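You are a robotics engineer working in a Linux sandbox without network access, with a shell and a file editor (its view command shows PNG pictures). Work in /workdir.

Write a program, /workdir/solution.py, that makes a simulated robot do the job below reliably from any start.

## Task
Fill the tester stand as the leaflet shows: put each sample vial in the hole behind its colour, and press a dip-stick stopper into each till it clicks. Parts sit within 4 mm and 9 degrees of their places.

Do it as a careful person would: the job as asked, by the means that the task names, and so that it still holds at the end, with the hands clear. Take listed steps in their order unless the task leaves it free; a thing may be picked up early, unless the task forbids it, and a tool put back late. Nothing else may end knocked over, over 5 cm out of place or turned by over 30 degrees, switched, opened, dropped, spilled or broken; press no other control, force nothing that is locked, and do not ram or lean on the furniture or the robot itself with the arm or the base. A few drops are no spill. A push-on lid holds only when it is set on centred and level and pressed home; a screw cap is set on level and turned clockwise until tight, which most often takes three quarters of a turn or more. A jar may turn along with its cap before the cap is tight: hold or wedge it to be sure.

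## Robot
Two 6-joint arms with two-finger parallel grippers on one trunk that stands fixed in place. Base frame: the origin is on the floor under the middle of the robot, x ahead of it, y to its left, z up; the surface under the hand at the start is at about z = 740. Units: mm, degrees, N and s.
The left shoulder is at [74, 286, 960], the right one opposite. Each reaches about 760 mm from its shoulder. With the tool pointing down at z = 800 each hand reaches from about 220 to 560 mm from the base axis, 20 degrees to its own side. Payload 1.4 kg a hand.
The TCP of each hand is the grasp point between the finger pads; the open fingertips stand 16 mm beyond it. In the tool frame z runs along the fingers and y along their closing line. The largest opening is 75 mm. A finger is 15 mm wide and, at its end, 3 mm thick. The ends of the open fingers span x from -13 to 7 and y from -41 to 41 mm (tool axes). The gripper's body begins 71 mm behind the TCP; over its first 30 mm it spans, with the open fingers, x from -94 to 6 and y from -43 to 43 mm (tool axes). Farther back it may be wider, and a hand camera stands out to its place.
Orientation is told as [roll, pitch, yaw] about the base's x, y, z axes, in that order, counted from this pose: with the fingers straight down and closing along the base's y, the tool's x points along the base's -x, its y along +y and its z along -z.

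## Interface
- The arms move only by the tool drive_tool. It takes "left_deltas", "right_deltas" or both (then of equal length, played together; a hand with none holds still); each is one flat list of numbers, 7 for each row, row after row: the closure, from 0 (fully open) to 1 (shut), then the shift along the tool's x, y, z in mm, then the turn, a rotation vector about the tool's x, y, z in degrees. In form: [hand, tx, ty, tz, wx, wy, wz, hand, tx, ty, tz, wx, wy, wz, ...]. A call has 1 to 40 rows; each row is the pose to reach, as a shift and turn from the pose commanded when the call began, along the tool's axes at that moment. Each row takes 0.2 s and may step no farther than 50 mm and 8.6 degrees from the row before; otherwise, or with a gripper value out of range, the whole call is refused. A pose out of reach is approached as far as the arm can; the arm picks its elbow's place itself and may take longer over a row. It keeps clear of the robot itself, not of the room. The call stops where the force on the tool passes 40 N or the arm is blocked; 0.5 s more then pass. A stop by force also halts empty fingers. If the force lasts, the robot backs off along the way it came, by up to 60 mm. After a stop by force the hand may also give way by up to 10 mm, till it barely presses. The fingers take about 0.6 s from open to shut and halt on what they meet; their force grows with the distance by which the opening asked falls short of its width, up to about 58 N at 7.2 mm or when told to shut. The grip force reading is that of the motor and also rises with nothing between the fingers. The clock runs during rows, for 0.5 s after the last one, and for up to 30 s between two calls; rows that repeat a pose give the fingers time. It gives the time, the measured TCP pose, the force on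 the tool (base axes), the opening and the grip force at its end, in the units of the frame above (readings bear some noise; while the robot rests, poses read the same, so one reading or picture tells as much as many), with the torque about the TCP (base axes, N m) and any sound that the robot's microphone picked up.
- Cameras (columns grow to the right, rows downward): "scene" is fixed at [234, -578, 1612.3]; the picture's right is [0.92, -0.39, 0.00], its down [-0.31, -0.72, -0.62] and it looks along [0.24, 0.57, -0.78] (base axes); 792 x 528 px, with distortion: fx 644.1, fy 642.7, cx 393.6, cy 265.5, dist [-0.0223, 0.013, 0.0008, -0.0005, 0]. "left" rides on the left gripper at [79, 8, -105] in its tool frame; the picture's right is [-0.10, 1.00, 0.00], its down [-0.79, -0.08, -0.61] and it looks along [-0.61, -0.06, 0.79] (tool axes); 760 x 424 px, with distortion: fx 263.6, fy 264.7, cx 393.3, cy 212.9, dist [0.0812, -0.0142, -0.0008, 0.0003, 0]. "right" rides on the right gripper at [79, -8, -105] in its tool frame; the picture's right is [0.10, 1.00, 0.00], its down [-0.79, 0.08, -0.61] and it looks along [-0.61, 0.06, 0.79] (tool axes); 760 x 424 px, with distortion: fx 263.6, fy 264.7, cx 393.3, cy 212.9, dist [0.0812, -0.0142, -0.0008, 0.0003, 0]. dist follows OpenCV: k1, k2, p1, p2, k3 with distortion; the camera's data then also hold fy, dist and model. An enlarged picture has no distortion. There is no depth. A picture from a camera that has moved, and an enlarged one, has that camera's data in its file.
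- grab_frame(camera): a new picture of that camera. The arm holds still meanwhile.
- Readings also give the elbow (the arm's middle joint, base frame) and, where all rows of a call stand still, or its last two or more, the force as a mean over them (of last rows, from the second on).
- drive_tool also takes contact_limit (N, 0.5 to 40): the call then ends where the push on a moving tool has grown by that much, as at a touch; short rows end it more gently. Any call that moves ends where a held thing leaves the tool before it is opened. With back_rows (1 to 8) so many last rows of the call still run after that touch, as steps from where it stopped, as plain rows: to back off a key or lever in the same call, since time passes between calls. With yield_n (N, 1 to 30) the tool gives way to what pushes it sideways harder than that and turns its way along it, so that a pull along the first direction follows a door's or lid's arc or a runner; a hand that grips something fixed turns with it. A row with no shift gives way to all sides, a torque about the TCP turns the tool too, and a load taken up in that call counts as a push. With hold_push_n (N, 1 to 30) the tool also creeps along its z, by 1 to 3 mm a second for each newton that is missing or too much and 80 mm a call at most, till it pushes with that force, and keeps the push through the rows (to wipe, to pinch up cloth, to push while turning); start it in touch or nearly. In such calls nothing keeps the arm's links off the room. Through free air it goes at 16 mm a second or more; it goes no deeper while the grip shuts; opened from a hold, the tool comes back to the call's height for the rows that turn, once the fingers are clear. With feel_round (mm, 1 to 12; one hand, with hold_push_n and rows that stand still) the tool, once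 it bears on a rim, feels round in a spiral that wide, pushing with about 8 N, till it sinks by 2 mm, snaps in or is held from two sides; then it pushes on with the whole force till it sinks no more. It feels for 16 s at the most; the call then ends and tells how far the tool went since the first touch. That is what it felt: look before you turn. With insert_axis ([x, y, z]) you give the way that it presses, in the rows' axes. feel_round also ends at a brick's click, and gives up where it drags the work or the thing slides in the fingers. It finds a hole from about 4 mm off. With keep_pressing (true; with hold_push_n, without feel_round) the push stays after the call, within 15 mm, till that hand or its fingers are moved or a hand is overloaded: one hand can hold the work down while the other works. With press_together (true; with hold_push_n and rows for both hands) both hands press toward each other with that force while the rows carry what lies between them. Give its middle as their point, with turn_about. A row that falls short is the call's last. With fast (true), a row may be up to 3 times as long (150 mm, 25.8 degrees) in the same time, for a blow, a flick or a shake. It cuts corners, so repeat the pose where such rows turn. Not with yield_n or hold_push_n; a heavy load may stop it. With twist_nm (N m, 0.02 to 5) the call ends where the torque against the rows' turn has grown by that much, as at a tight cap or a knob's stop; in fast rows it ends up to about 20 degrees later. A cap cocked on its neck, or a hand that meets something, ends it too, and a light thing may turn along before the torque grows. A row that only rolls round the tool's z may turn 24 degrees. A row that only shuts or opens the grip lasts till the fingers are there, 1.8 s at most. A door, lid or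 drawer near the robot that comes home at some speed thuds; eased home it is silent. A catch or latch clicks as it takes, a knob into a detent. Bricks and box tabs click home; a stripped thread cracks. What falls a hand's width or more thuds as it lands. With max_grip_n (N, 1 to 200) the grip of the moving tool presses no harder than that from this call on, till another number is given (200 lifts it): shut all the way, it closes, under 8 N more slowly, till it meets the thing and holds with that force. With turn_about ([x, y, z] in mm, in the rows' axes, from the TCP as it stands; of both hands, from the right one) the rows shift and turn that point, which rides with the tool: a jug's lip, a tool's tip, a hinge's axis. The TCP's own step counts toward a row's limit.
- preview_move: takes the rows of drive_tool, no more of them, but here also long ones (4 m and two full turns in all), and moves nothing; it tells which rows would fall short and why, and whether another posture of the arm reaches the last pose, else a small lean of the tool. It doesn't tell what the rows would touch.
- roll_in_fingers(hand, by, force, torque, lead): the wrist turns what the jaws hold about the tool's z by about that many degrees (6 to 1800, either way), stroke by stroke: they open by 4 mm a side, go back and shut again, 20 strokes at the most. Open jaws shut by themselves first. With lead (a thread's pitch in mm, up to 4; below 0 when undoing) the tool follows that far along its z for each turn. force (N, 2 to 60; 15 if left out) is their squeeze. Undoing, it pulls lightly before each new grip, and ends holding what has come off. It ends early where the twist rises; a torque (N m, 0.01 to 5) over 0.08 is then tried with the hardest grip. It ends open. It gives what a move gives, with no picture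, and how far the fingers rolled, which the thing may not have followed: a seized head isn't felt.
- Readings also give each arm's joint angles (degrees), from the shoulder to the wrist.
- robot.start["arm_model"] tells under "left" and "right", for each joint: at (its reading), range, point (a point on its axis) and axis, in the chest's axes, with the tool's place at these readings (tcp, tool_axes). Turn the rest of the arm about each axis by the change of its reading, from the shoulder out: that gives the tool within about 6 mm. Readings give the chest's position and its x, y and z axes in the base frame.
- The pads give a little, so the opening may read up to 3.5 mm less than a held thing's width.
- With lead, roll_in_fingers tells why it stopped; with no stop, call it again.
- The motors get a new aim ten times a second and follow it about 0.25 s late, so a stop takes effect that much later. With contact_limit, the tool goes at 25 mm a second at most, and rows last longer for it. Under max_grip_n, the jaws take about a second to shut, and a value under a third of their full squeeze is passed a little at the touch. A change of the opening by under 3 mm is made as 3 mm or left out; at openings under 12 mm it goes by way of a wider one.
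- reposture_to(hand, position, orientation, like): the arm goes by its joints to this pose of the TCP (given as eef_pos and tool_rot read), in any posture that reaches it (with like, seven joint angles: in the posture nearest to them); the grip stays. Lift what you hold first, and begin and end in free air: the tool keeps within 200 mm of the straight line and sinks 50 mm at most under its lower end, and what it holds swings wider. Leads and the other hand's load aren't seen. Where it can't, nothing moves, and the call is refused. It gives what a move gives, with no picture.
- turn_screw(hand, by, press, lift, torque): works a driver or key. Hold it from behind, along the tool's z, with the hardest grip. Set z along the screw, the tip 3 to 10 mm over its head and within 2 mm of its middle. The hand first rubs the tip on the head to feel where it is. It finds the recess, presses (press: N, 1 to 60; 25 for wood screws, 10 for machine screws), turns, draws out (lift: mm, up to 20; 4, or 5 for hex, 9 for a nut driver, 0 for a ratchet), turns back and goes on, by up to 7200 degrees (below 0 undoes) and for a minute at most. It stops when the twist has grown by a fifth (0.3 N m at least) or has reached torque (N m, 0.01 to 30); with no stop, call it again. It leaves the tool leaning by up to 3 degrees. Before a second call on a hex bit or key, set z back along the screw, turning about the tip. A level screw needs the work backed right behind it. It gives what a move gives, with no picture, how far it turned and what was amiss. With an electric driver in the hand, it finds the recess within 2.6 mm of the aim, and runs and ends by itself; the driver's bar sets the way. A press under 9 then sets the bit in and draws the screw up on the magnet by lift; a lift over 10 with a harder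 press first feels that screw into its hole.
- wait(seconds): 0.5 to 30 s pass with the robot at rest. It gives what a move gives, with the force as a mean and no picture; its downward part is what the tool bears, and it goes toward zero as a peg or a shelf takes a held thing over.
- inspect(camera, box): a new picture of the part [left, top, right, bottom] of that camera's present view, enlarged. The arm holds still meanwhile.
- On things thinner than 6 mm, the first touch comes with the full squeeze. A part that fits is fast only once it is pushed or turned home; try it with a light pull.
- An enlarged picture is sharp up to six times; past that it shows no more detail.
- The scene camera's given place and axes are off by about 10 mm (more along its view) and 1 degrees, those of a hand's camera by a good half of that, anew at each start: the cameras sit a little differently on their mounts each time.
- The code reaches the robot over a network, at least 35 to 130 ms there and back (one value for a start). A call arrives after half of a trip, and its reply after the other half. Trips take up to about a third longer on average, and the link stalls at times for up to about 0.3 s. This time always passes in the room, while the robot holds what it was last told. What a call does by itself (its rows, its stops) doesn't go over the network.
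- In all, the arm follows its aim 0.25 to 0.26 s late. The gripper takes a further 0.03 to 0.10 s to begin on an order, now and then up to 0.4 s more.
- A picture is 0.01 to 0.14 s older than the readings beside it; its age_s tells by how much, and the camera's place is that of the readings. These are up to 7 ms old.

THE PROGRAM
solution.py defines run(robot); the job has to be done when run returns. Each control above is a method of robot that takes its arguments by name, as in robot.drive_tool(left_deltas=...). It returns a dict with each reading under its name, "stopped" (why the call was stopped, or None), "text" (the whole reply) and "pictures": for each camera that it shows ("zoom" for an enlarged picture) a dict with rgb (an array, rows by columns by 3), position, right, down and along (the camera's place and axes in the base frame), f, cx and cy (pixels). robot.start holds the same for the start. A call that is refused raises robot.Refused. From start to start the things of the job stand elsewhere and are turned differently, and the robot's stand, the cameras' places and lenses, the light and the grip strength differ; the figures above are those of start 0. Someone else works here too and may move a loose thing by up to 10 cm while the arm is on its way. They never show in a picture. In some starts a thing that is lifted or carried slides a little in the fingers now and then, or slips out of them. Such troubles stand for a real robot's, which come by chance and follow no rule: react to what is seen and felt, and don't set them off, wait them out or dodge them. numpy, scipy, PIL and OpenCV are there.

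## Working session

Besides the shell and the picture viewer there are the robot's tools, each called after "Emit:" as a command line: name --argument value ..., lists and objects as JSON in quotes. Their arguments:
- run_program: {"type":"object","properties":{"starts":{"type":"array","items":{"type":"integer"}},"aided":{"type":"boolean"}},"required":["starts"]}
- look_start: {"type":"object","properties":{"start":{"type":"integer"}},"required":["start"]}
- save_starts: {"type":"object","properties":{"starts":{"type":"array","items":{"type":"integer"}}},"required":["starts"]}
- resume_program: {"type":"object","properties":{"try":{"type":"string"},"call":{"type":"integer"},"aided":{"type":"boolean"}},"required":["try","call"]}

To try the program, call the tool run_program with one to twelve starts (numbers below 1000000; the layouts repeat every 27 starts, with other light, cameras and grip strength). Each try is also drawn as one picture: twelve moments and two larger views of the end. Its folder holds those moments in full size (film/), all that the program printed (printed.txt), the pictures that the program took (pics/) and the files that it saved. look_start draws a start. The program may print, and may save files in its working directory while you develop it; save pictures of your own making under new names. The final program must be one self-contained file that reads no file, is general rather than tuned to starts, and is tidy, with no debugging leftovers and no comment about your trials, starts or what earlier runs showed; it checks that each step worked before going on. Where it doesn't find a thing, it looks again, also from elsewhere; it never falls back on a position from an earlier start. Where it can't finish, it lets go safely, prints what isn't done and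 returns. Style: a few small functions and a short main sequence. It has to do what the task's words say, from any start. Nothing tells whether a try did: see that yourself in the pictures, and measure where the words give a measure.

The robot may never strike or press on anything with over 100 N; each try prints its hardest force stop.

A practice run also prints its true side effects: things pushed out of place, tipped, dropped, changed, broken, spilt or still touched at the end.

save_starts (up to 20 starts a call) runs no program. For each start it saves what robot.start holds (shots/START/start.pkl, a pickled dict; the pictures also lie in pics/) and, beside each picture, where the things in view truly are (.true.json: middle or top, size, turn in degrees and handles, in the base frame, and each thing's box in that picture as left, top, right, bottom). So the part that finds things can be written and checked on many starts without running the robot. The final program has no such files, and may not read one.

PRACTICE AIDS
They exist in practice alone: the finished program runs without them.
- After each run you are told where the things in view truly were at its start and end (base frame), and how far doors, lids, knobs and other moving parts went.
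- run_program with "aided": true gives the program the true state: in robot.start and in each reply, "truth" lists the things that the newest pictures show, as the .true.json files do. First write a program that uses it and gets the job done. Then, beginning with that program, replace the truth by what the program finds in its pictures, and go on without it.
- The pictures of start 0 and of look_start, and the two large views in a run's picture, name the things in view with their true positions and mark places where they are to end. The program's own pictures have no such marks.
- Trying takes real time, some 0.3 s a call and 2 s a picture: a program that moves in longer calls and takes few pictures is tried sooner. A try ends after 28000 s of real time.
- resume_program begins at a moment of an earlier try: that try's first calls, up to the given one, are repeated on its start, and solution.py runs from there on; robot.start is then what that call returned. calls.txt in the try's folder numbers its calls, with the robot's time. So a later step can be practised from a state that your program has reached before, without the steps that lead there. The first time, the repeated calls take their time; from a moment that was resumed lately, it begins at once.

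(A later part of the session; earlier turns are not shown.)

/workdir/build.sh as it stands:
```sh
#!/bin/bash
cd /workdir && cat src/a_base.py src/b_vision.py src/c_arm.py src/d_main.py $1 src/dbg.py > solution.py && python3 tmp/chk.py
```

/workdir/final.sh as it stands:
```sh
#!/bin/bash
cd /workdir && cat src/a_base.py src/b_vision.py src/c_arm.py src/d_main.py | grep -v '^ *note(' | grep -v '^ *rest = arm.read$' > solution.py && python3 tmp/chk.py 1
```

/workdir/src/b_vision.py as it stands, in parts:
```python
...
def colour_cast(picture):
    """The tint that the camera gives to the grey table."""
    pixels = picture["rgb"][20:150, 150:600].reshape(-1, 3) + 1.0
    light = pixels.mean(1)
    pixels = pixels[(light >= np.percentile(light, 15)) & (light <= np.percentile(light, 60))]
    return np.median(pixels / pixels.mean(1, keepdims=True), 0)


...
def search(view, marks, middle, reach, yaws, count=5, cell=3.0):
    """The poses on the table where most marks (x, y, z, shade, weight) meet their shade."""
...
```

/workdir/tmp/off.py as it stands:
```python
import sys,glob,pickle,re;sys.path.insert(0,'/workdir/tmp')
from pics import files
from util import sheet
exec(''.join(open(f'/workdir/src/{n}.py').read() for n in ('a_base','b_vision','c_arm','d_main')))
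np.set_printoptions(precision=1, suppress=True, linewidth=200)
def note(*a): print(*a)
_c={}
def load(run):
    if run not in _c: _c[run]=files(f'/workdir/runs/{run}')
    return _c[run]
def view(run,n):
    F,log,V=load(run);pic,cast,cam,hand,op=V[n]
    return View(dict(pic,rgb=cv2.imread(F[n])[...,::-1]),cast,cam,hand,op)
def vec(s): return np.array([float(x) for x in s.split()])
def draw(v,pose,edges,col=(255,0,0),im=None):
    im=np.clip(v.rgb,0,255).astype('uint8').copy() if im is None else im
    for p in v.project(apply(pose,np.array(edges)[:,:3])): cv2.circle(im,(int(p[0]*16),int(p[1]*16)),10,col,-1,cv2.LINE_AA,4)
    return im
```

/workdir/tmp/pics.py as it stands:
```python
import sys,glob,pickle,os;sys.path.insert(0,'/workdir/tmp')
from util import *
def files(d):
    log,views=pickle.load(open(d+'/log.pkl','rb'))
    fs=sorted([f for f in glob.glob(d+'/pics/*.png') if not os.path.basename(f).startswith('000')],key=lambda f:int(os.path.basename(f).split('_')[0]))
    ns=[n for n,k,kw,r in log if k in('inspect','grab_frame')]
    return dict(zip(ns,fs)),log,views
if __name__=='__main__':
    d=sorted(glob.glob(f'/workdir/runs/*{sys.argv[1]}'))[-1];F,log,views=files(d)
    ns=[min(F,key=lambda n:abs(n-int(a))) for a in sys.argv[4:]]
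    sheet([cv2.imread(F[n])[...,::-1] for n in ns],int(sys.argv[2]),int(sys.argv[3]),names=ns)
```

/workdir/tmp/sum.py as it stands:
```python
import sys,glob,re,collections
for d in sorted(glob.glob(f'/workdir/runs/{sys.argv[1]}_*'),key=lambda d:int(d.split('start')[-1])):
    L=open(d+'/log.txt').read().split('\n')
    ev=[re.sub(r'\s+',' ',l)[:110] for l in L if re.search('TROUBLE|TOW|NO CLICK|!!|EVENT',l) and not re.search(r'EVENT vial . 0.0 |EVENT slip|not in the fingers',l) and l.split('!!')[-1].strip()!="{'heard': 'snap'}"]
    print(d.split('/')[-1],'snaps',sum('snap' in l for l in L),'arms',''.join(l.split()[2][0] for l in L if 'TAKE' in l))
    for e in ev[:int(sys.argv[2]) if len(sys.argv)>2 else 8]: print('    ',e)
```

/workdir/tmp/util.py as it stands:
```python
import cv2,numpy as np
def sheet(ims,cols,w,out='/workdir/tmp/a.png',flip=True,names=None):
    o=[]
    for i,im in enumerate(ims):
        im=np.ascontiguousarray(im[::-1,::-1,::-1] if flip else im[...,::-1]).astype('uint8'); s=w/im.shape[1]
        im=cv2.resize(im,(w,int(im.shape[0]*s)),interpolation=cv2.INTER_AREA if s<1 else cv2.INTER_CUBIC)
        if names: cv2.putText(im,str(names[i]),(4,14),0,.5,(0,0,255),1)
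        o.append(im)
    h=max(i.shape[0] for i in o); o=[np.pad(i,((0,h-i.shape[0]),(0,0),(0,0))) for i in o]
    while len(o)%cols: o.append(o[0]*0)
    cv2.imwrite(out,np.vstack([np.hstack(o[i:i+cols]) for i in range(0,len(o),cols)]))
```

Emit:
save_starts --starts '[260,261,262,263,264,265,266,267,268,269,270,271,272,273,274,275,276,277,278,279]'

```text
shots/260: start.pkl, pics/000_scene.true.json, pics/000_right.true.json, pics/000_left.true.json
shots/261: start.pkl, pics/000_scene.true.json, pics/000_right.true.json, pics/000_left.true.json
shots/262: start.pkl, pics/000_scene.true.json, pics/000_right.true.json, pics/000_left.true.json
shots/263: start.pkl, pics/000_scene.true.json, pics/000_right.true.json, pics/000_left.true.json
shots/264: start.pkl, pics/000_scene.true.json, pics/000_right.true.json, pics/000_left.true.json
shots/265: start.pkl, pics/000_scene.true.json, pics/000_right.true.json, pics/000_left.true.json
shots/266: start.pkl, pics/000_scene.true.json, pics/000_right.true.json, pics/000_left.true.json
shots/267: start.pkl, pics/000_scene.true.json, pics/000_right.true.json, pics/000_left.true.json
shots/268: start.pkl, pics/000_scene.true.json, pics/000_right.true.json, pics/000_left.true.json
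shots/269: start.pkl, pics/000_scene.true.json, pics/000_right.true.json, pics/000_left.true.json
shots/270: start.pkl, pics/000_scene.true.json, pics/000_right.true.json, pics/000_left.true.json
shots/271: start.pkl, pics/000_scene.true.json, pics/000_right.true.json, pics/000_left.true.json
shots/272: start.pkl, pics/000_scene.true.json, pics/000_right.true.json, pics/000_left.true.json
shots/273: start.pkl, pics/000_scene.true.json, pics/000_right.true.json, pics/000_left.true.json
shots/274: start.pkl, pics/000_scene.true.json, pics/000_right.true.json, pics/000_left.true.json
shots/275: start.pkl, pics/000_scene.true.json, pics/000_right.true.json, pics/000_left.true.json
shots/276: start.pkl, pics/000_scene.true.json, pics/000_right.true.json, pics/000_left.true.json
shots/277: start.pkl, pics/000_scene.true.json, pics/000_right.true.json, pics/000_left.true.json
shots/278: start.pkl, pics/000_scene.true.json, pics/000_right.true.json, pics/000_left.true.json
shots/279: start.pkl, pics/000_scene.true.json, pics/000_right.true.json, pics/000_left.true.json
```

Emit:
save_starts --starts '[280,281,282,283,284,285,286,287,288,289,290,291,292,293,294,295,296,297,298,299]'

```text
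shots/280: start.pkl, pics/000_scene.true.json, pics/000_right.true.json, pics/000_left.true.json
shots/281: start.pkl, pics/000_scene.true.json, pics/000_right.true.json, pics/000_left.true.json
shots/282: start.pkl, pics/000_scene.true.json, pics/000_right.true.json, pics/000_left.true.json
shots/283: start.pkl, pics/000_scene.true.json, pics/000_right.true.json, pics/000_left.true.json
shots/284: start.pkl, pics/000_scene.true.json, pics/000_right.true.json, pics/000_left.true.json
shots/285: start.pkl, pics/000_scene.true.json, pics/000_right.true.json, pics/000_left.true.json
shots/286: start.pkl, pics/000_scene.true.json, pics/000_right.true.json, pics/000_left.true.json
shots/287: start.pkl, pics/000_scene.true.json, pics/000_right.true.json, pics/000_left.true.json
shots/288: start.pkl, pics/000_scene.true.json, pics/000_right.true.json, pics/000_left.true.json
shots/289: start.pkl, pics/000_scene.true.json, pics/000_right.true.json, pics/000_left.true.json
shots/290: start.pkl, pics/000_scene.true.json, pics/000_right.true.json, pics/000_left.true.json
shots/291: start.pkl, pics/000_scene.true.json, pics/000_right.true.json, pics/000_left.true.json
shots/292: start.pkl, pics/000_scene.true.json, pics/000_right.true.json, pics/000_left.true.json
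shots/293: start.pkl, pics/000_scene.true.json, pics/000_right.true.json, pics/000_left.true.json
shots/294: start.pkl, pics/000_scene.true.json, pics/000_right.true.json, pics/000_left.true.json
shots/295: start.pkl, pics/000_scene.true.json, pics/000_right.true.json, pics/000_left.true.json
shots/296: start.pkl, pics/000_scene.true.json, pics/000_right.true.json, pics/000_left.true.json
shots/297: start.pkl, pics/000_scene.true.json, pics/000_right.true.json, pics/000_left.true.json
shots/298: start.pkl, pics/000_scene.true.json, pics/000_right.true.json, pics/000_left.true.json
shots/299: start.pkl, pics/000_scene.true.json, pics/000_right.true.json, pics/000_left.true.json
```

Emit:
save_starts --starts '[300,301,302,303,304,305,306,307,308,309,310,311,312,313,314,315,316,317,318,319]'

```text
shots/300: start.pkl, pics/000_scene.true.json, pics/000_right.true.json, pics/000_left.true.json
shots/301: start.pkl, pics/000_scene.true.json, pics/000_right.true.json, pics/000_left.true.json
shots/302: start.pkl, pics/000_scene.true.json, pics/000_right.true.json, pics/000_left.true.json
shots/303: start.pkl, pics/000_scene.true.json, pics/000_right.true.json, pics/000_left.true.json
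shots/304: start.pkl, pics/000_scene.true.json, pics/000_right.true.json, pics/000_left.true.json
shots/305: start.pkl, pics/000_scene.true.json, pics/000_right.true.json, pics/000_left.true.json
shots/306: start.pkl, pics/000_scene.true.json, pics/000_right.true.json, pics/000_left.true.json
shots/307: start.pkl, pics/000_scene.true.json, pics/000_right.true.json, pics/000_left.true.json
shots/308: start.pkl, pics/000_scene.true.json, pics/000_right.true.json, pics/000_left.true.json
shots/309: start.pkl, pics/000_scene.true.json, pics/000_right.true.json, pics/000_left.true.json
shots/310: start.pkl, pics/000_scene.true.json, pics/000_right.true.json, pics/000_left.true.json
shots/311: start.pkl, pics/000_scene.true.json, pics/000_right.true.json, pics/000_left.true.json
shots/312: start.pkl, pics/000_scene.true.json, pics/000_right.true.json, pics/000_left.true.json
shots/313: start.pkl, pics/000_scene.true.json, pics/000_right.true.json, pics/000_left.true.json
shots/314: start.pkl, pics/000_scene.true.json, pics/000_right.true.json, pics/000_left.true.json
shots/315: start.pkl, pics/000_scene.true.json, pics/000_right.true.json, pics/000_left.true.json
shots/316: start.pkl, pics/000_scene.true.json, pics/000_right.true.json, pics/000_left.true.json
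shots/317: start.pkl, pics/000_scene.true.json, pics/000_right.true.json, pics/000_left.true.json
shots/318: start.pkl, pics/000_scene.true.json, pics/000_right.true.json, pics/000_left.true.json
shots/319: start.pkl, pics/000_scene.true.json, pics/000_right.true.json, pics/000_left.true.json
```

Emit:
save_starts --starts '[320,321,322,323,324,325,326,327,328,329,330,331,332,333,334,335,336,337,338,339]'

```text
shots/320: start.pkl, pics/000_scene.true.json, pics/000_right.true.json, pics/000_left.true.json
shots/321: start.pkl, pics/000_scene.true.json, pics/000_right.true.json, pics/000_left.true.json
shots/322: start.pkl, pics/000_scene.true.json, pics/000_right.true.json, pics/000_left.true.json
shots/323: start.pkl, pics/000_scene.true.json, pics/000_right.true.json, pics/000_left.true.json
shots/324: start.pkl, pics/000_scene.true.json, pics/000_right.true.json, pics/000_left.true.json
shots/325: start.pkl, pics/000_scene.true.json, pics/000_right.true.json, pics/000_left.true.json
shots/326: start.pkl, pics/000_scene.true.json, pics/000_right.true.json, pics/000_left.true.json
shots/327: start.pkl, pics/000_scene.true.json, pics/000_right.true.json, pics/000_left.true.json
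shots/328: start.pkl, pics/000_scene.true.json, pics/000_right.true.json, pics/000_left.true.json
shots/329: start.pkl, pics/000_scene.true.json, pics/000_right.true.json, pics/000_left.true.json
shots/330: start.pkl, pics/000_scene.true.json, pics/000_right.true.json, pics/000_left.true.json
shots/331: start.pkl, pics/000_scene.true.json, pics/000_right.true.json, pics/000_left.true.json
shots/332: start.pkl, pics/000_scene.true.json, pics/000_right.true.json, pics/000_left.true.json
shots/333: start.pkl, pics/000_scene.true.json, pics/000_right.true.json, pics/000_left.true.json
shots/334: start.pkl, pics/000_scene.true.json, pics/000_right.true.json, pics/000_left.true.json
shots/335: start.pkl, pics/000_scene.true.json, pics/000_right.true.json, pics/000_left.true.json
shots/336: start.pkl, pics/000_scene.true.json, pics/000_right.true.json, pics/000_left.true.json
shots/337: start.pkl, pics/000_scene.true.json, pics/000_right.true.json, pics/000_left.true.json
shots/338: start.pkl, pics/000_scene.true.json, pics/000_right.true.json, pics/000_left.true.json
shots/339: start.pkl, pics/000_scene.true.json, pics/000_right.true.json, pics/000_left.true.json
```

Emit:
save_starts --starts '[340,341,342,343,344,345,346,347,348,349,350,351,352,353,354,355,356,357,358,359]'

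```text
shots/340: start.pkl, pics/000_scene.true.json, pics/000_right.true.json, pics/000_left.true.json
shots/341: start.pkl, pics/000_scene.true.json, pics/000_right.true.json, pics/000_left.true.json
shots/342: start.pkl, pics/000_scene.true.json, pics/000_right.true.json, pics/000_left.true.json
shots/343: start.pkl, pics/000_scene.true.json, pics/000_right.true.json, pics/000_left.true.json
shots/344: start.pkl, pics/000_scene.true.json, pics/000_right.true.json, pics/000_left.true.json
shots/345: start.pkl, pics/000_scene.true.json, pics/000_right.true.json, pics/000_left.true.json
shots/346: start.pkl, pics/000_scene.true.json, pics/000_right.true.json, pics/000_left.true.json
shots/347: start.pkl, pics/000_scene.true.json, pics/000_right.true.json, pics/000_left.true.json
shots/348: start.pkl, pics/000_scene.true.json, pics/000_right.true.json, pics/000_left.true.json
shots/349: start.pkl, pics/000_scene.true.json, pics/000_right.true.json, pics/000_left.true.json
shots/350: start.pkl, pics/000_scene.true.json, pics/000_right.true.json, pics/000_left.true.json
shots/351: start.pkl, pics/000_scene.true.json, pics/000_right.true.json, pics/000_left.true.json
shots/352: start.pkl, pics/000_scene.true.json, pics/000_right.true.json, pics/000_left.true.json
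shots/353: start.pkl, pics/000_scene.true.json, pics/000_right.true.json, pics/000_left.true.json
shots/354: start.pkl, pics/000_scene.true.json, pics/000_right.true.json, pics/000_left.true.json
shots/355: start.pkl, pics/000_scene.true.json, pics/000_right.true.json, pics/000_left.true.json
shots/356: start.pkl, pics/000_scene.true.json, pics/000_right.true.json, pics/000_left.true.json
shots/357: start.pkl, pics/000_scene.true.json, pics/000_right.true.json, pics/000_left.true.json
shots/358: start.pkl, pics/000_scene.true.json, pics/000_right.true.json, pics/000_left.true.json
shots/359: start.pkl, pics/000_scene.true.json, pics/000_right.true.json, pics/000_left.true.json
```

```bash
cd /workdir && cat > tmp/extreme.py <<'E'
exec(open('/workdir/tmp/off.py').read())
import os
np.set_printoptions(precision=2)
seen={}
for d in glob.glob('shots/*/pics')+glob.glob('runs/*/pics'):
    s=int(re.search(r'(\d+)/pics',d).group(1))
    if os.path.exists(d+'/000_left.png'): seen[s]=d
rows=[]
for s,d in seen.items():
    for c in ('left','right'):
        im=cv2.imread(f'{d}/000_{c}.png')[...,::-1]
        a=colour_cast({'rgb':im}); g=im.astype(np.float32).mean(2)
        noise=np.median(abs(g-cv2.GaussianBlur(g,(0,0),2))[20:150,150:600])
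        g1=np.hypot(*np.gradient(g)); g2=np.hypot(*np.gradient(cv2.GaussianBlur(g,(0,0),2)))
        sharp=np.percentile(g1,99.7)/np.percentile(g2,99.7)
        rows.append((f"{s}{c[0]}{'*' if d.startswith('runs') else ''}",np.log(a[0]/a[2]),np.log(a[1]**2/a[0]/a[2]),np.median(g[20:150,150:600]),(im.max(2)>250).mean(),noise,sharp))
for k,name in enumerate(('r/b','green','bright','clipped','noise','sharp'),1):
    R=sorted(rows,key=lambda r:r[k]); print(name,' '.join(f'{r[0]}:{r[k]:.2f}' for r in R[:5]),'| med %.2f |'%R[len(R)//2][k],' '.join(f'{r[0]}:{r[k]:.2f}' for r in R[-5:]))
E
python3 tmp/extreme.py
```

```text
r/b 267193r*:-0.55 355r:-0.14 83r*:-0.14 320l:-0.12 357r:-0.12 | med 0.03 | 273l:0.18 5l*:0.19 12345l*:0.23 46l*:0.25 9l*:0.32
green 54l*:-0.06 777778r*:-0.06 46l*:-0.06 254r:-0.06 9l*:-0.06 | med 0.02 | 277l:0.09 47l*:0.09 99999l*:0.09 357r:0.10 267193r*:0.21
bright 212l:88.33 253l:100.67 48000l*:102.33 281l:106.67 223l:107.00 | med 151.33 | 149203r*:200.00 284r:207.33 356r:213.67 350r:214.67 234r:242.67
clipped 219l:0.00 219r:0.00 256l:0.00 256r:0.00 248l:0.00 | med 0.00 | 3r*:0.02 20l*:0.02 5l*:0.03 234l:0.03 234r:0.31
noise 888890r*:0.39 259r:0.39 215r:0.40 216r:0.40 0l*:0.41 | med 0.76 | 17r*:1.63 249l:1.65 260r:1.65 337r:1.73 12345l*:1.80
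sharp 309l:1.79 287r:1.80 898169l*:1.82 267l:1.85 255l:1.86 | med 2.50 | 123456r*:3.45 45678r*:3.46 222222r*:3.57 31r*:3.59 128446r*:3.62
```

```bash
cd /workdir && ./build.sh
```

```text
(no output)
```

Emit:
run_program --starts '[234,212,309,267193,102908,350]' --aided true

```text
start 234: the program ran to its end; ended at 503 s after 460 calls; force stops 0; side effects: none; picture: runs/055_start234/film.png
truly, at the start (base frame, mm): marble tester stand middle [561.0, 58.0, 753.0], turned -17.0 degrees; pink sample vial middle [533.0, 255.0, 768.0], turned -68.0 degrees; green sample vial middle [512.0, 206.0, 768.0], turned -68.0 degrees; yellow sample vial middle [519.0, 291.0, 768.0], turned -68.0 degrees; purple sample vial middle [484.0, 277.0, 768.0], turned -68.0 degrees; orange sample vial middle [547.0, 220.0, 768.0], turned -68.0 degrees; blue sample vial middle [498.0, 241.0, 768.0], turned -68.0 degrees; dip-stick stopper middle [505.0, -89.0, 772.0], turned -97.0 degrees; dip-stick stopper middle [501.0, -127.0, 772.0], turned -97.0 degrees; dip-stick stopper middle [496.0, -164.0, 772.0], turned -97.0 degrees; dip-stick stopper middle [543.0, -93.0, 772.0], turned -97.0 degrees; dip-stick stopper middle [538.0, -131.0, 772.0], turned -97.0 degrees; dip-stick stopper middle [534.0, -169.0, 772.0], turned -97.0 degrees; vial block middle [516.0, 248.0, 748.0], turned -68.0 degrees; yellow roll-on bottle middle [545.0, -410.0, 773.0], turned -90.0 degrees; purple roll-on bottle middle [545.0, -354.0, 773.0], turned -90.0 degrees
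truly, at the end (base frame, mm): marble tester stand middle [561.0, 58.0, 753.0], turned -17.0 degrees; pink sample vial middle [483.0, 93.0, 771.0], turned -89.0 degrees; green sample vial middle [515.0, 82.0, 771.0], turned -83.0 degrees; yellow sample vial middle [548.0, 73.0, 771.0], turned -94.0 degrees; purple sample vial middle [581.0, 62.0, 771.0], turned -101.0 degrees; orange sample vial middle [612.0, 52.0, 771.0], turned -83.0 degrees; blue sample vial middle [644.0, 42.0, 771.0], turned -87.0 degrees; dip-stick stopper middle [644.0, 42.0, 781.0], turned -80.0 degrees; dip-stick stopper middle [612.0, 52.0, 781.0], turned -77.0 degrees; dip-stick stopper middle [581.0, 62.0, 781.0], turned -80.0 degrees; dip-stick stopper middle [483.0, 93.0, 781.0], turned -79.0 degrees; dip-stick stopper middle [515.0, 82.0, 781.0], turned -77.0 degrees; dip-stick stopper middle [548.0, 73.0, 781.0], turned -75.0 degrees; purple roll-on bottle middle [545.0, -354.0, 773.0], turned -90.0 degrees; yellow roll-on bottle middle [545.0, -410.0, 773.0], turned -90.0 degrees; blue roll-on bottle middle [545.0, -298.0, 773.0], turned -90.0 degrees

start 212: the program ran to its end; ended at 524 s after 422 calls; force stops 0; side effects: none; picture: runs/055_start212/film.png
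truly, at the start (base frame, mm): marble tester stand middle [469.0, -7.0, 753.0], turned 136.0 degrees; pink sample vial middle [570.0, 200.0, 768.0], turned -55.0 degrees; green sample vial middle [560.0, 147.0, 768.0], turned -55.0 degrees; yellow sample vial middle [548.0, 231.0, 768.0], turned -55.0 degrees; purple sample vial middle [517.0, 209.0, 768.0], turned -55.0 degrees; orange sample vial middle [591.0, 169.0, 768.0], turned -55.0 degrees; blue sample vial middle [538.0, 178.0, 768.0], turned -55.0 degrees; dip-stick stopper middle [578.0, -169.0, 772.0], turned -111.0 degrees; dip-stick stopper middle [565.0, -204.0, 772.0], turned -111.0 degrees; dip-stick stopper middle [552.0, -240.0, 772.0], turned -111.0 degrees; dip-stick stopper middle [614.0, -182.0, 772.0], turned -111.0 degrees; dip-stick stopper middle [601.0, -218.0, 772.0], turned -111.0 degrees; dip-stick stopper middle [587.0, -253.0, 772.0], turned -111.0 degrees; yellow roll-on bottle middle [445.0, -460.0, 773.0], turned -90.0 degrees; purple roll-on bottle middle [445.0, -404.0, 773.0], turned -90.0 degrees; green roll-on bottle middle [505.0, -460.0, 773.0], turned -90.0 degrees
truly, at the end (base frame, mm): marble tester stand middle [469.0, -7.0, 753.0], turned 136.0 degrees; pink sample vial middle [522.0, -74.0, 771.0], turned -84.0 degrees; green sample vial middle [498.0, -51.0, 771.0], turned -77.0 degrees; yellow sample vial middle [475.0, -26.0, 771.0], turned -85.0 degrees; purple sample vial middle [451.0, -2.0, 771.0], turned -77.0 degrees; orange sample vial middle [426.0, 22.0, 771.0], turned -75.0 degrees; blue sample vial middle [402.0, 46.0, 771.0], turned -76.0 degrees; dip-stick stopper middle [451.0, -2.0, 781.0], turned -87.0 degrees; dip-stick stopper middle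 [498.0, -51.0, 781.0], turned -92.0 degrees; dip-stick stopper middle [522.0, -74.0, 781.0], turned -92.0 degrees; dip-stick stopper middle [402.0, 46.0, 781.0], turned -78.0 degrees; dip-stick stopper middle [426.0, 22.0, 781.0], turned -78.0 degrees; dip-stick stopper middle [475.0, -26.0, 781.0], turned -82.0 degrees; blue roll-on bottle middle [445.0, -348.0, 773.0], turned -90.0 degrees; purple roll-on bottle middle [445.0, -404.0, 773.0], turned -90.0 degrees; yellow roll-on bottle middle [445.0, -460.0, 773.0], turned -90.0 degrees

start 309: the program ran to its end; ended at 535 s after 408 calls; force stops 0; side effects: none; picture: runs/055_start309/film.png
truly, at the start (base frame, mm): marble tester stand middle [571.0, 41.0, 753.0], turned 26.0 degrees; pink sample vial middle [482.0, 190.0, 768.0], turned -91.0 degrees; green sample vial middle [443.0, 153.0, 768.0], turned -91.0 degrees; yellow sample vial middle [483.0, 228.0, 768.0], turned -91.0 degrees; purple sample vial middle [445.0, 229.0, 768.0], turned -91.0 degrees; orange sample vial middle [481.0, 152.0, 768.0], turned -91.0 degrees; blue sample vial middle [444.0, 191.0, 768.0], turned -91.0 degrees; dip-stick stopper middle [496.0, -188.0, 772.0], turned -66.0 degrees; dip-stick stopper middle [511.0, -222.0, 772.0], turned -66.0 degrees; dip-stick stopper middle [526.0, -257.0, 772.0], turned -66.0 degrees; dip-stick stopper middle [530.0, -172.0, 772.0], turned -66.0 degrees; dip-stick stopper middle [546.0, -207.0, 772.0], turned -66.0 degrees; dip-stick stopper middle [561.0, -242.0, 772.0], turned -66.0 degrees; yellow roll-on bottle middle [445.0, -460.0, 773.0], turned -90.0 degrees; purple roll-on bottle middle [445.0, -404.0, 773.0], turned -90.0 degrees; blue roll-on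 bottle middle [445.0, -348.0, 773.0], turned -90.0 degrees
truly, at the end (base frame, mm): marble tester stand middle [571.0, 41.0, 753.0], turned 26.0 degrees; pink sample vial middle [490.0, 13.0, 771.0], turned -110.0 degrees; green sample vial middle [520.0, 27.0, 771.0], turned -101.0 degrees; yellow sample vial middle [550.0, 43.0, 771.0], turned -108.0 degrees; purple sample vial middle [581.0, 57.0, 771.0], turned -105.0 degrees; orange sample vial middle [612.0, 72.0, 771.0], turned -97.0 degrees; blue sample vial middle [643.0, 87.0, 771.0], turned -94.0 degrees; dip-stick stopper middle [643.0, 87.0, 781.0], turned -38.0 degrees; dip-stick stopper middle [612.0, 72.0, 781.0], turned -41.0 degrees; dip-stick stopper middle [581.0, 57.0, 781.0], turned -36.0 degrees; dip-stick stopper middle [550.0, 43.0, 781.0], turned -45.0 degrees; dip-stick stopper middle [520.0, 27.0, 781.0], turned -41.0 degrees; dip-stick stopper middle [490.0, 13.0, 781.0], turned -36.0 degrees; blue roll-on bottle middle [445.0, -348.0, 773.0], turned -90.0 degrees; purple roll-on bottle middle [445.0, -404.0, 773.0], turned -90.0 degrees; yellow roll-on bottle middle [445.0, -460.0, 773.0], turned -90.0 degrees

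start 267193: the program ran to its end; ended at 500 s after 434 calls; force stops 0; side effects: none; picture: runs/055_start267193/film.png
truly, at the start (base frame, mm): marble tester stand middle [555.0, 32.0, 753.0], turned -75.0 degrees; pink sample vial middle [500.0, 255.0, 768.0], turned -76.0 degrees; green sample vial middle [473.0, 209.0, 768.0], turned -76.0 degrees; yellow sample vial middle [491.0, 292.0, 768.0], turned -76.0 degrees; purple sample vial middle [454.0, 283.0, 768.0], turned -76.0 degrees; orange sample vial middle [509.0, 218.0, 768.0], turned -76.0 degrees; blue sample vial middle [463.0, 246.0, 768.0], turned -76.0 degrees; dip-stick stopper middle [469.0, -135.0, 772.0], turned -86.0 degrees; dip-stick stopper middle [471.0, -172.0, 772.0], turned -86.0 degrees; dip-stick stopper middle [474.0, -210.0, 772.0], turned -86.0 degrees; dip-stick stopper middle [507.0, -132.0, 772.0], turned -86.0 degrees; dip-stick stopper middle [509.0, -170.0, 772.0], turned -86.0 degrees; dip-stick stopper middle [512.0, -208.0, 772.0], turned -86.0 degrees; yellow roll-on bottle middle [495.0, -410.0, 773.0], turned -90.0 degrees; purple roll-on bottle middle [495.0, -354.0, 773.0], turned -90.0 degrees; blue roll-on bottle middle [495.0, -298.0, 773.0], turned -90.0 degrees
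truly, at the end (base frame, mm): marble tester stand middle [555.0, 32.0, 753.0], turned -75.0 degrees; pink sample vial middle [542.0, 116.0, 771.0], turned -92.0 degrees; green sample vial middle [551.0, 84.0, 771.0], turned -88.0 degrees; yellow sample vial middle [560.0, 51.0, 771.0], turned -102.0 degrees; purple sample vial middle [569.0, 18.0, 771.0], turned -100.0 degrees; orange sample vial middle [578.0, -15.0, 771.0], turned -98.0 degrees; blue sample vial middle [586.0, -47.0, 771.0], turned -102.0 degrees; dip-stick stopper middle [560.0, 51.0, 781.0], turned -73.0 degrees; dip-stick stopper middle [551.0, 84.0, 781.0], turned -66.0 degrees; dip-stick stopper middle [542.0, 116.0, 781.0], turned -58.0 degrees; dip-stick stopper middle [586.0, -47.0, 781.0], turned -81.0 degrees; dip-stick stopper middle [578.0, -15.0, 781.0], turned -74.0 degrees; dip-stick stopper middle [569.0, 18.0, 781.0], turned -65.0 degrees; purple roll-on bottle middle [495.0, -354.0, 773.0], turned -90.0 degrees; yellow roll-on bottle middle [495.0, -410.0, 773.0], turned -90.0 degrees; blue roll-on bottle middle [495.0, -298.0, 773.0], turned -90.0 degrees

start 102908: the program ran to its end; ended at 510 s after 416 calls; force stops 0; side effects: none; picture: runs/055_start102908/film.png
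truly, at the start (base frame, mm): marble tester stand middle [500.0, 22.0, 753.0], turned 53.0 degrees; pink sample vial middle [563.0, 233.0, 768.0], turned -72.0 degrees; green sample vial middle [539.0, 185.0, 768.0], turned -72.0 degrees; yellow sample vial middle [552.0, 269.0, 768.0], turned -72.0 degrees; purple sample vial middle [515.0, 257.0, 768.0], turned -72.0 degrees; orange sample vial middle [575.0, 197.0, 768.0], turned -72.0 degrees; blue sample vial middle [527.0, 221.0, 768.0], turned -72.0 degrees; dip-stick stopper middle [469.0, -171.0, 772.0], turned -110.0 degrees; dip-stick stopper middle [456.0, -207.0, 772.0], turned -110.0 degrees; dip-stick stopper middle [443.0, -243.0, 772.0], turned -110.0 degrees; dip-stick stopper middle [505.0, -184.0, 772.0], turned -110.0 degrees; dip-stick stopper middle [492.0, -220.0, 772.0], turned -110.0 degrees; dip-stick stopper middle [479.0, -256.0, 772.0], turned -110.0 degrees; yellow roll-on bottle middle [445.0, -460.0, 773.0], turned -90.0 degrees; purple roll-on bottle middle [445.0, -404.0, 773.0], turned -90.0 degrees; green roll-on bottle middle [505.0, -460.0, 773.0], turned -90.0 degrees
truly, at the end (base frame, mm): marble tester stand middle [500.0, 22.0, 753.0], turned 53.0 degrees; pink sample vial middle [442.0, -39.0, 771.0], turned -107.0 degrees; green sample vial middle [462.0, -12.0, 771.0], turned -96.0 degrees; yellow sample vial middle [482.0, 15.0, 771.0], turned -105.0 degrees; purple sample vial middle [503.0, 43.0, 771.0], turned -97.0 degrees; orange sample vial middle [524.0, 69.0, 771.0], turned -87.0 degrees; blue sample vial middle [544.0, 97.0, 771.0], turned -85.0 degrees; dip-stick stopper middle [482.0, 15.0, 781.0], turned -91.0 degrees; dip-stick stopper middle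 [524.0, 69.0, 781.0], turned -86.0 degrees; dip-stick stopper middle [544.0, 97.0, 781.0], turned -80.0 degrees; dip-stick stopper middle [442.0, -39.0, 781.0], turned -91.0 degrees; dip-stick stopper middle [462.0, -12.0, 781.0], turned -86.0 degrees; dip-stick stopper middle [503.0, 43.0, 781.0], turned -78.0 degrees; blue roll-on bottle middle [445.0, -348.0, 773.0], turned -90.0 degrees; purple roll-on bottle middle [445.0, -404.0, 773.0], turned -90.0 degrees; yellow roll-on bottle middle [445.0, -460.0, 773.0], turned -90.0 degrees

start 350: the program ran to its end; ended at 531 s after 429 calls; force stops 0; side effects: none; picture: runs/055_start350/film.png
truly, at the start (base frame, mm): marble tester stand middle [514.0, 97.0, 753.0], turned -147.0 degrees; pink sample vial middle [462.0, 287.0, 768.0], turned -125.0 degrees; green sample vial middle [409.0, 278.0, 768.0], turned -125.0 degrees; yellow sample vial middle [484.0, 318.0, 768.0], turned -125.0 degrees; purple sample vial middle [453.0, 340.0, 768.0], turned -125.0 degrees; orange sample vial middle [440.0, 256.0, 768.0], turned -125.0 degrees; blue sample vial middle [431.0, 309.0, 768.0], turned -125.0 degrees; dip-stick stopper middle [477.0, -58.0, 772.0], turned -59.0 degrees; dip-stick stopper middle [497.0, -91.0, 772.0], turned -59.0 degrees; dip-stick stopper middle [517.0, -123.0, 772.0], turned -59.0 degrees; dip-stick stopper middle [510.0, -38.0, 772.0], turned -59.0 degrees; dip-stick stopper middle [529.0, -71.0, 772.0], turned -59.0 degrees; dip-stick stopper middle [549.0, -103.0, 772.0], turned -59.0 degrees; vial block middle [446.0, 298.0, 748.0], turned -125.0 degrees; yellow roll-on bottle middle [495.0, -360.0, 773.0], turned -90.0 degrees; purple roll-on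 bottle middle [495.0, -304.0, 773.0], turned -90.0 degrees
truly, at the end (base frame, mm): marble tester stand middle [515.0, 97.0, 753.0], turned -147.0 degrees; pink sample vial middle [592.0, 136.0, 771.0], turned -138.0 degrees; green sample vial middle [562.0, 118.0, 771.0], turned -142.0 degrees; yellow sample vial middle [535.0, 99.0, 771.0], turned -150.0 degrees; purple sample vial middle [506.0, 81.0, 771.0], turned -157.0 degrees; orange sample vial middle [478.0, 62.0, 771.0], turned -146.0 degrees; blue sample vial middle [450.0, 43.0, 771.0], turned -160.0 degrees; dip-stick stopper middle [592.0, 136.0, 781.0], turned -35.0 degrees; dip-stick stopper middle [535.0, 99.0, 781.0], turned -44.0 degrees; dip-stick stopper middle [506.0, 81.0, 781.0], turned -40.0 degrees; dip-stick stopper middle [562.0, 118.0, 781.0], turned -42.0 degrees; dip-stick stopper middle [478.0, 62.0, 781.0], turned -43.0 degrees; dip-stick stopper middle [450.0, 43.0, 781.0], turned -40.0 degrees; vial block middle [444.0, 299.0, 748.0], turned -125.0 degrees; yellow roll-on bottle middle [495.0, -360.0, 773.0], turned -90.0 degrees; purple roll-on bottle middle [495.0, -304.0, 773.0], turned -90.0 degrees
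```

```bash
cd /workdir && python3 tmp/sum.py 047 12; for d in runs/047_*; do echo $d $(grep " find " $d/log.txt | awk '{print $1,$3,$5,$6}' | tr '\n' ';') minfit $(grep " fit " $d/log.txt | awk '{print $6}' | sort -n | head -3); done
```

```text
runs/047_* minfitgrep: runs/047_*/log.txt: No such file or directory
grep: runs/047_*/log.txt: No such file or directory
```

```bash
cd /workdir && python3 tmp/sum.py 055 12 | head -80; ./final.sh; wc -l solution.py; grep -nE "note|truth|pickle|open\(" solution.py | head; python3 -c "import ast;ast.parse(open('solution.py').read())"
```

```text
055_start212 snaps 6 arms llllllrrrrrr
055_start234 snaps 6 arms llllllllrrrr
     [429] TROUBLE the stopper did not go in
055_start309 snaps 6 arms lllllllrrrrr
055_start350 snaps 6 arms llllllllrrrr
     [230] TROUBLE the stopper did not go in
055_start102908 snaps 6 arms llllllrrrrrr
055_start267193 snaps 6 arms llllllrrrrrr
unused ['cover', 'slipped', 'against_wood', 'place', 'head', 'colours', 'starts', 'run', 'step', 'fall', 'goal', 'apart']
1288 solution.py
```

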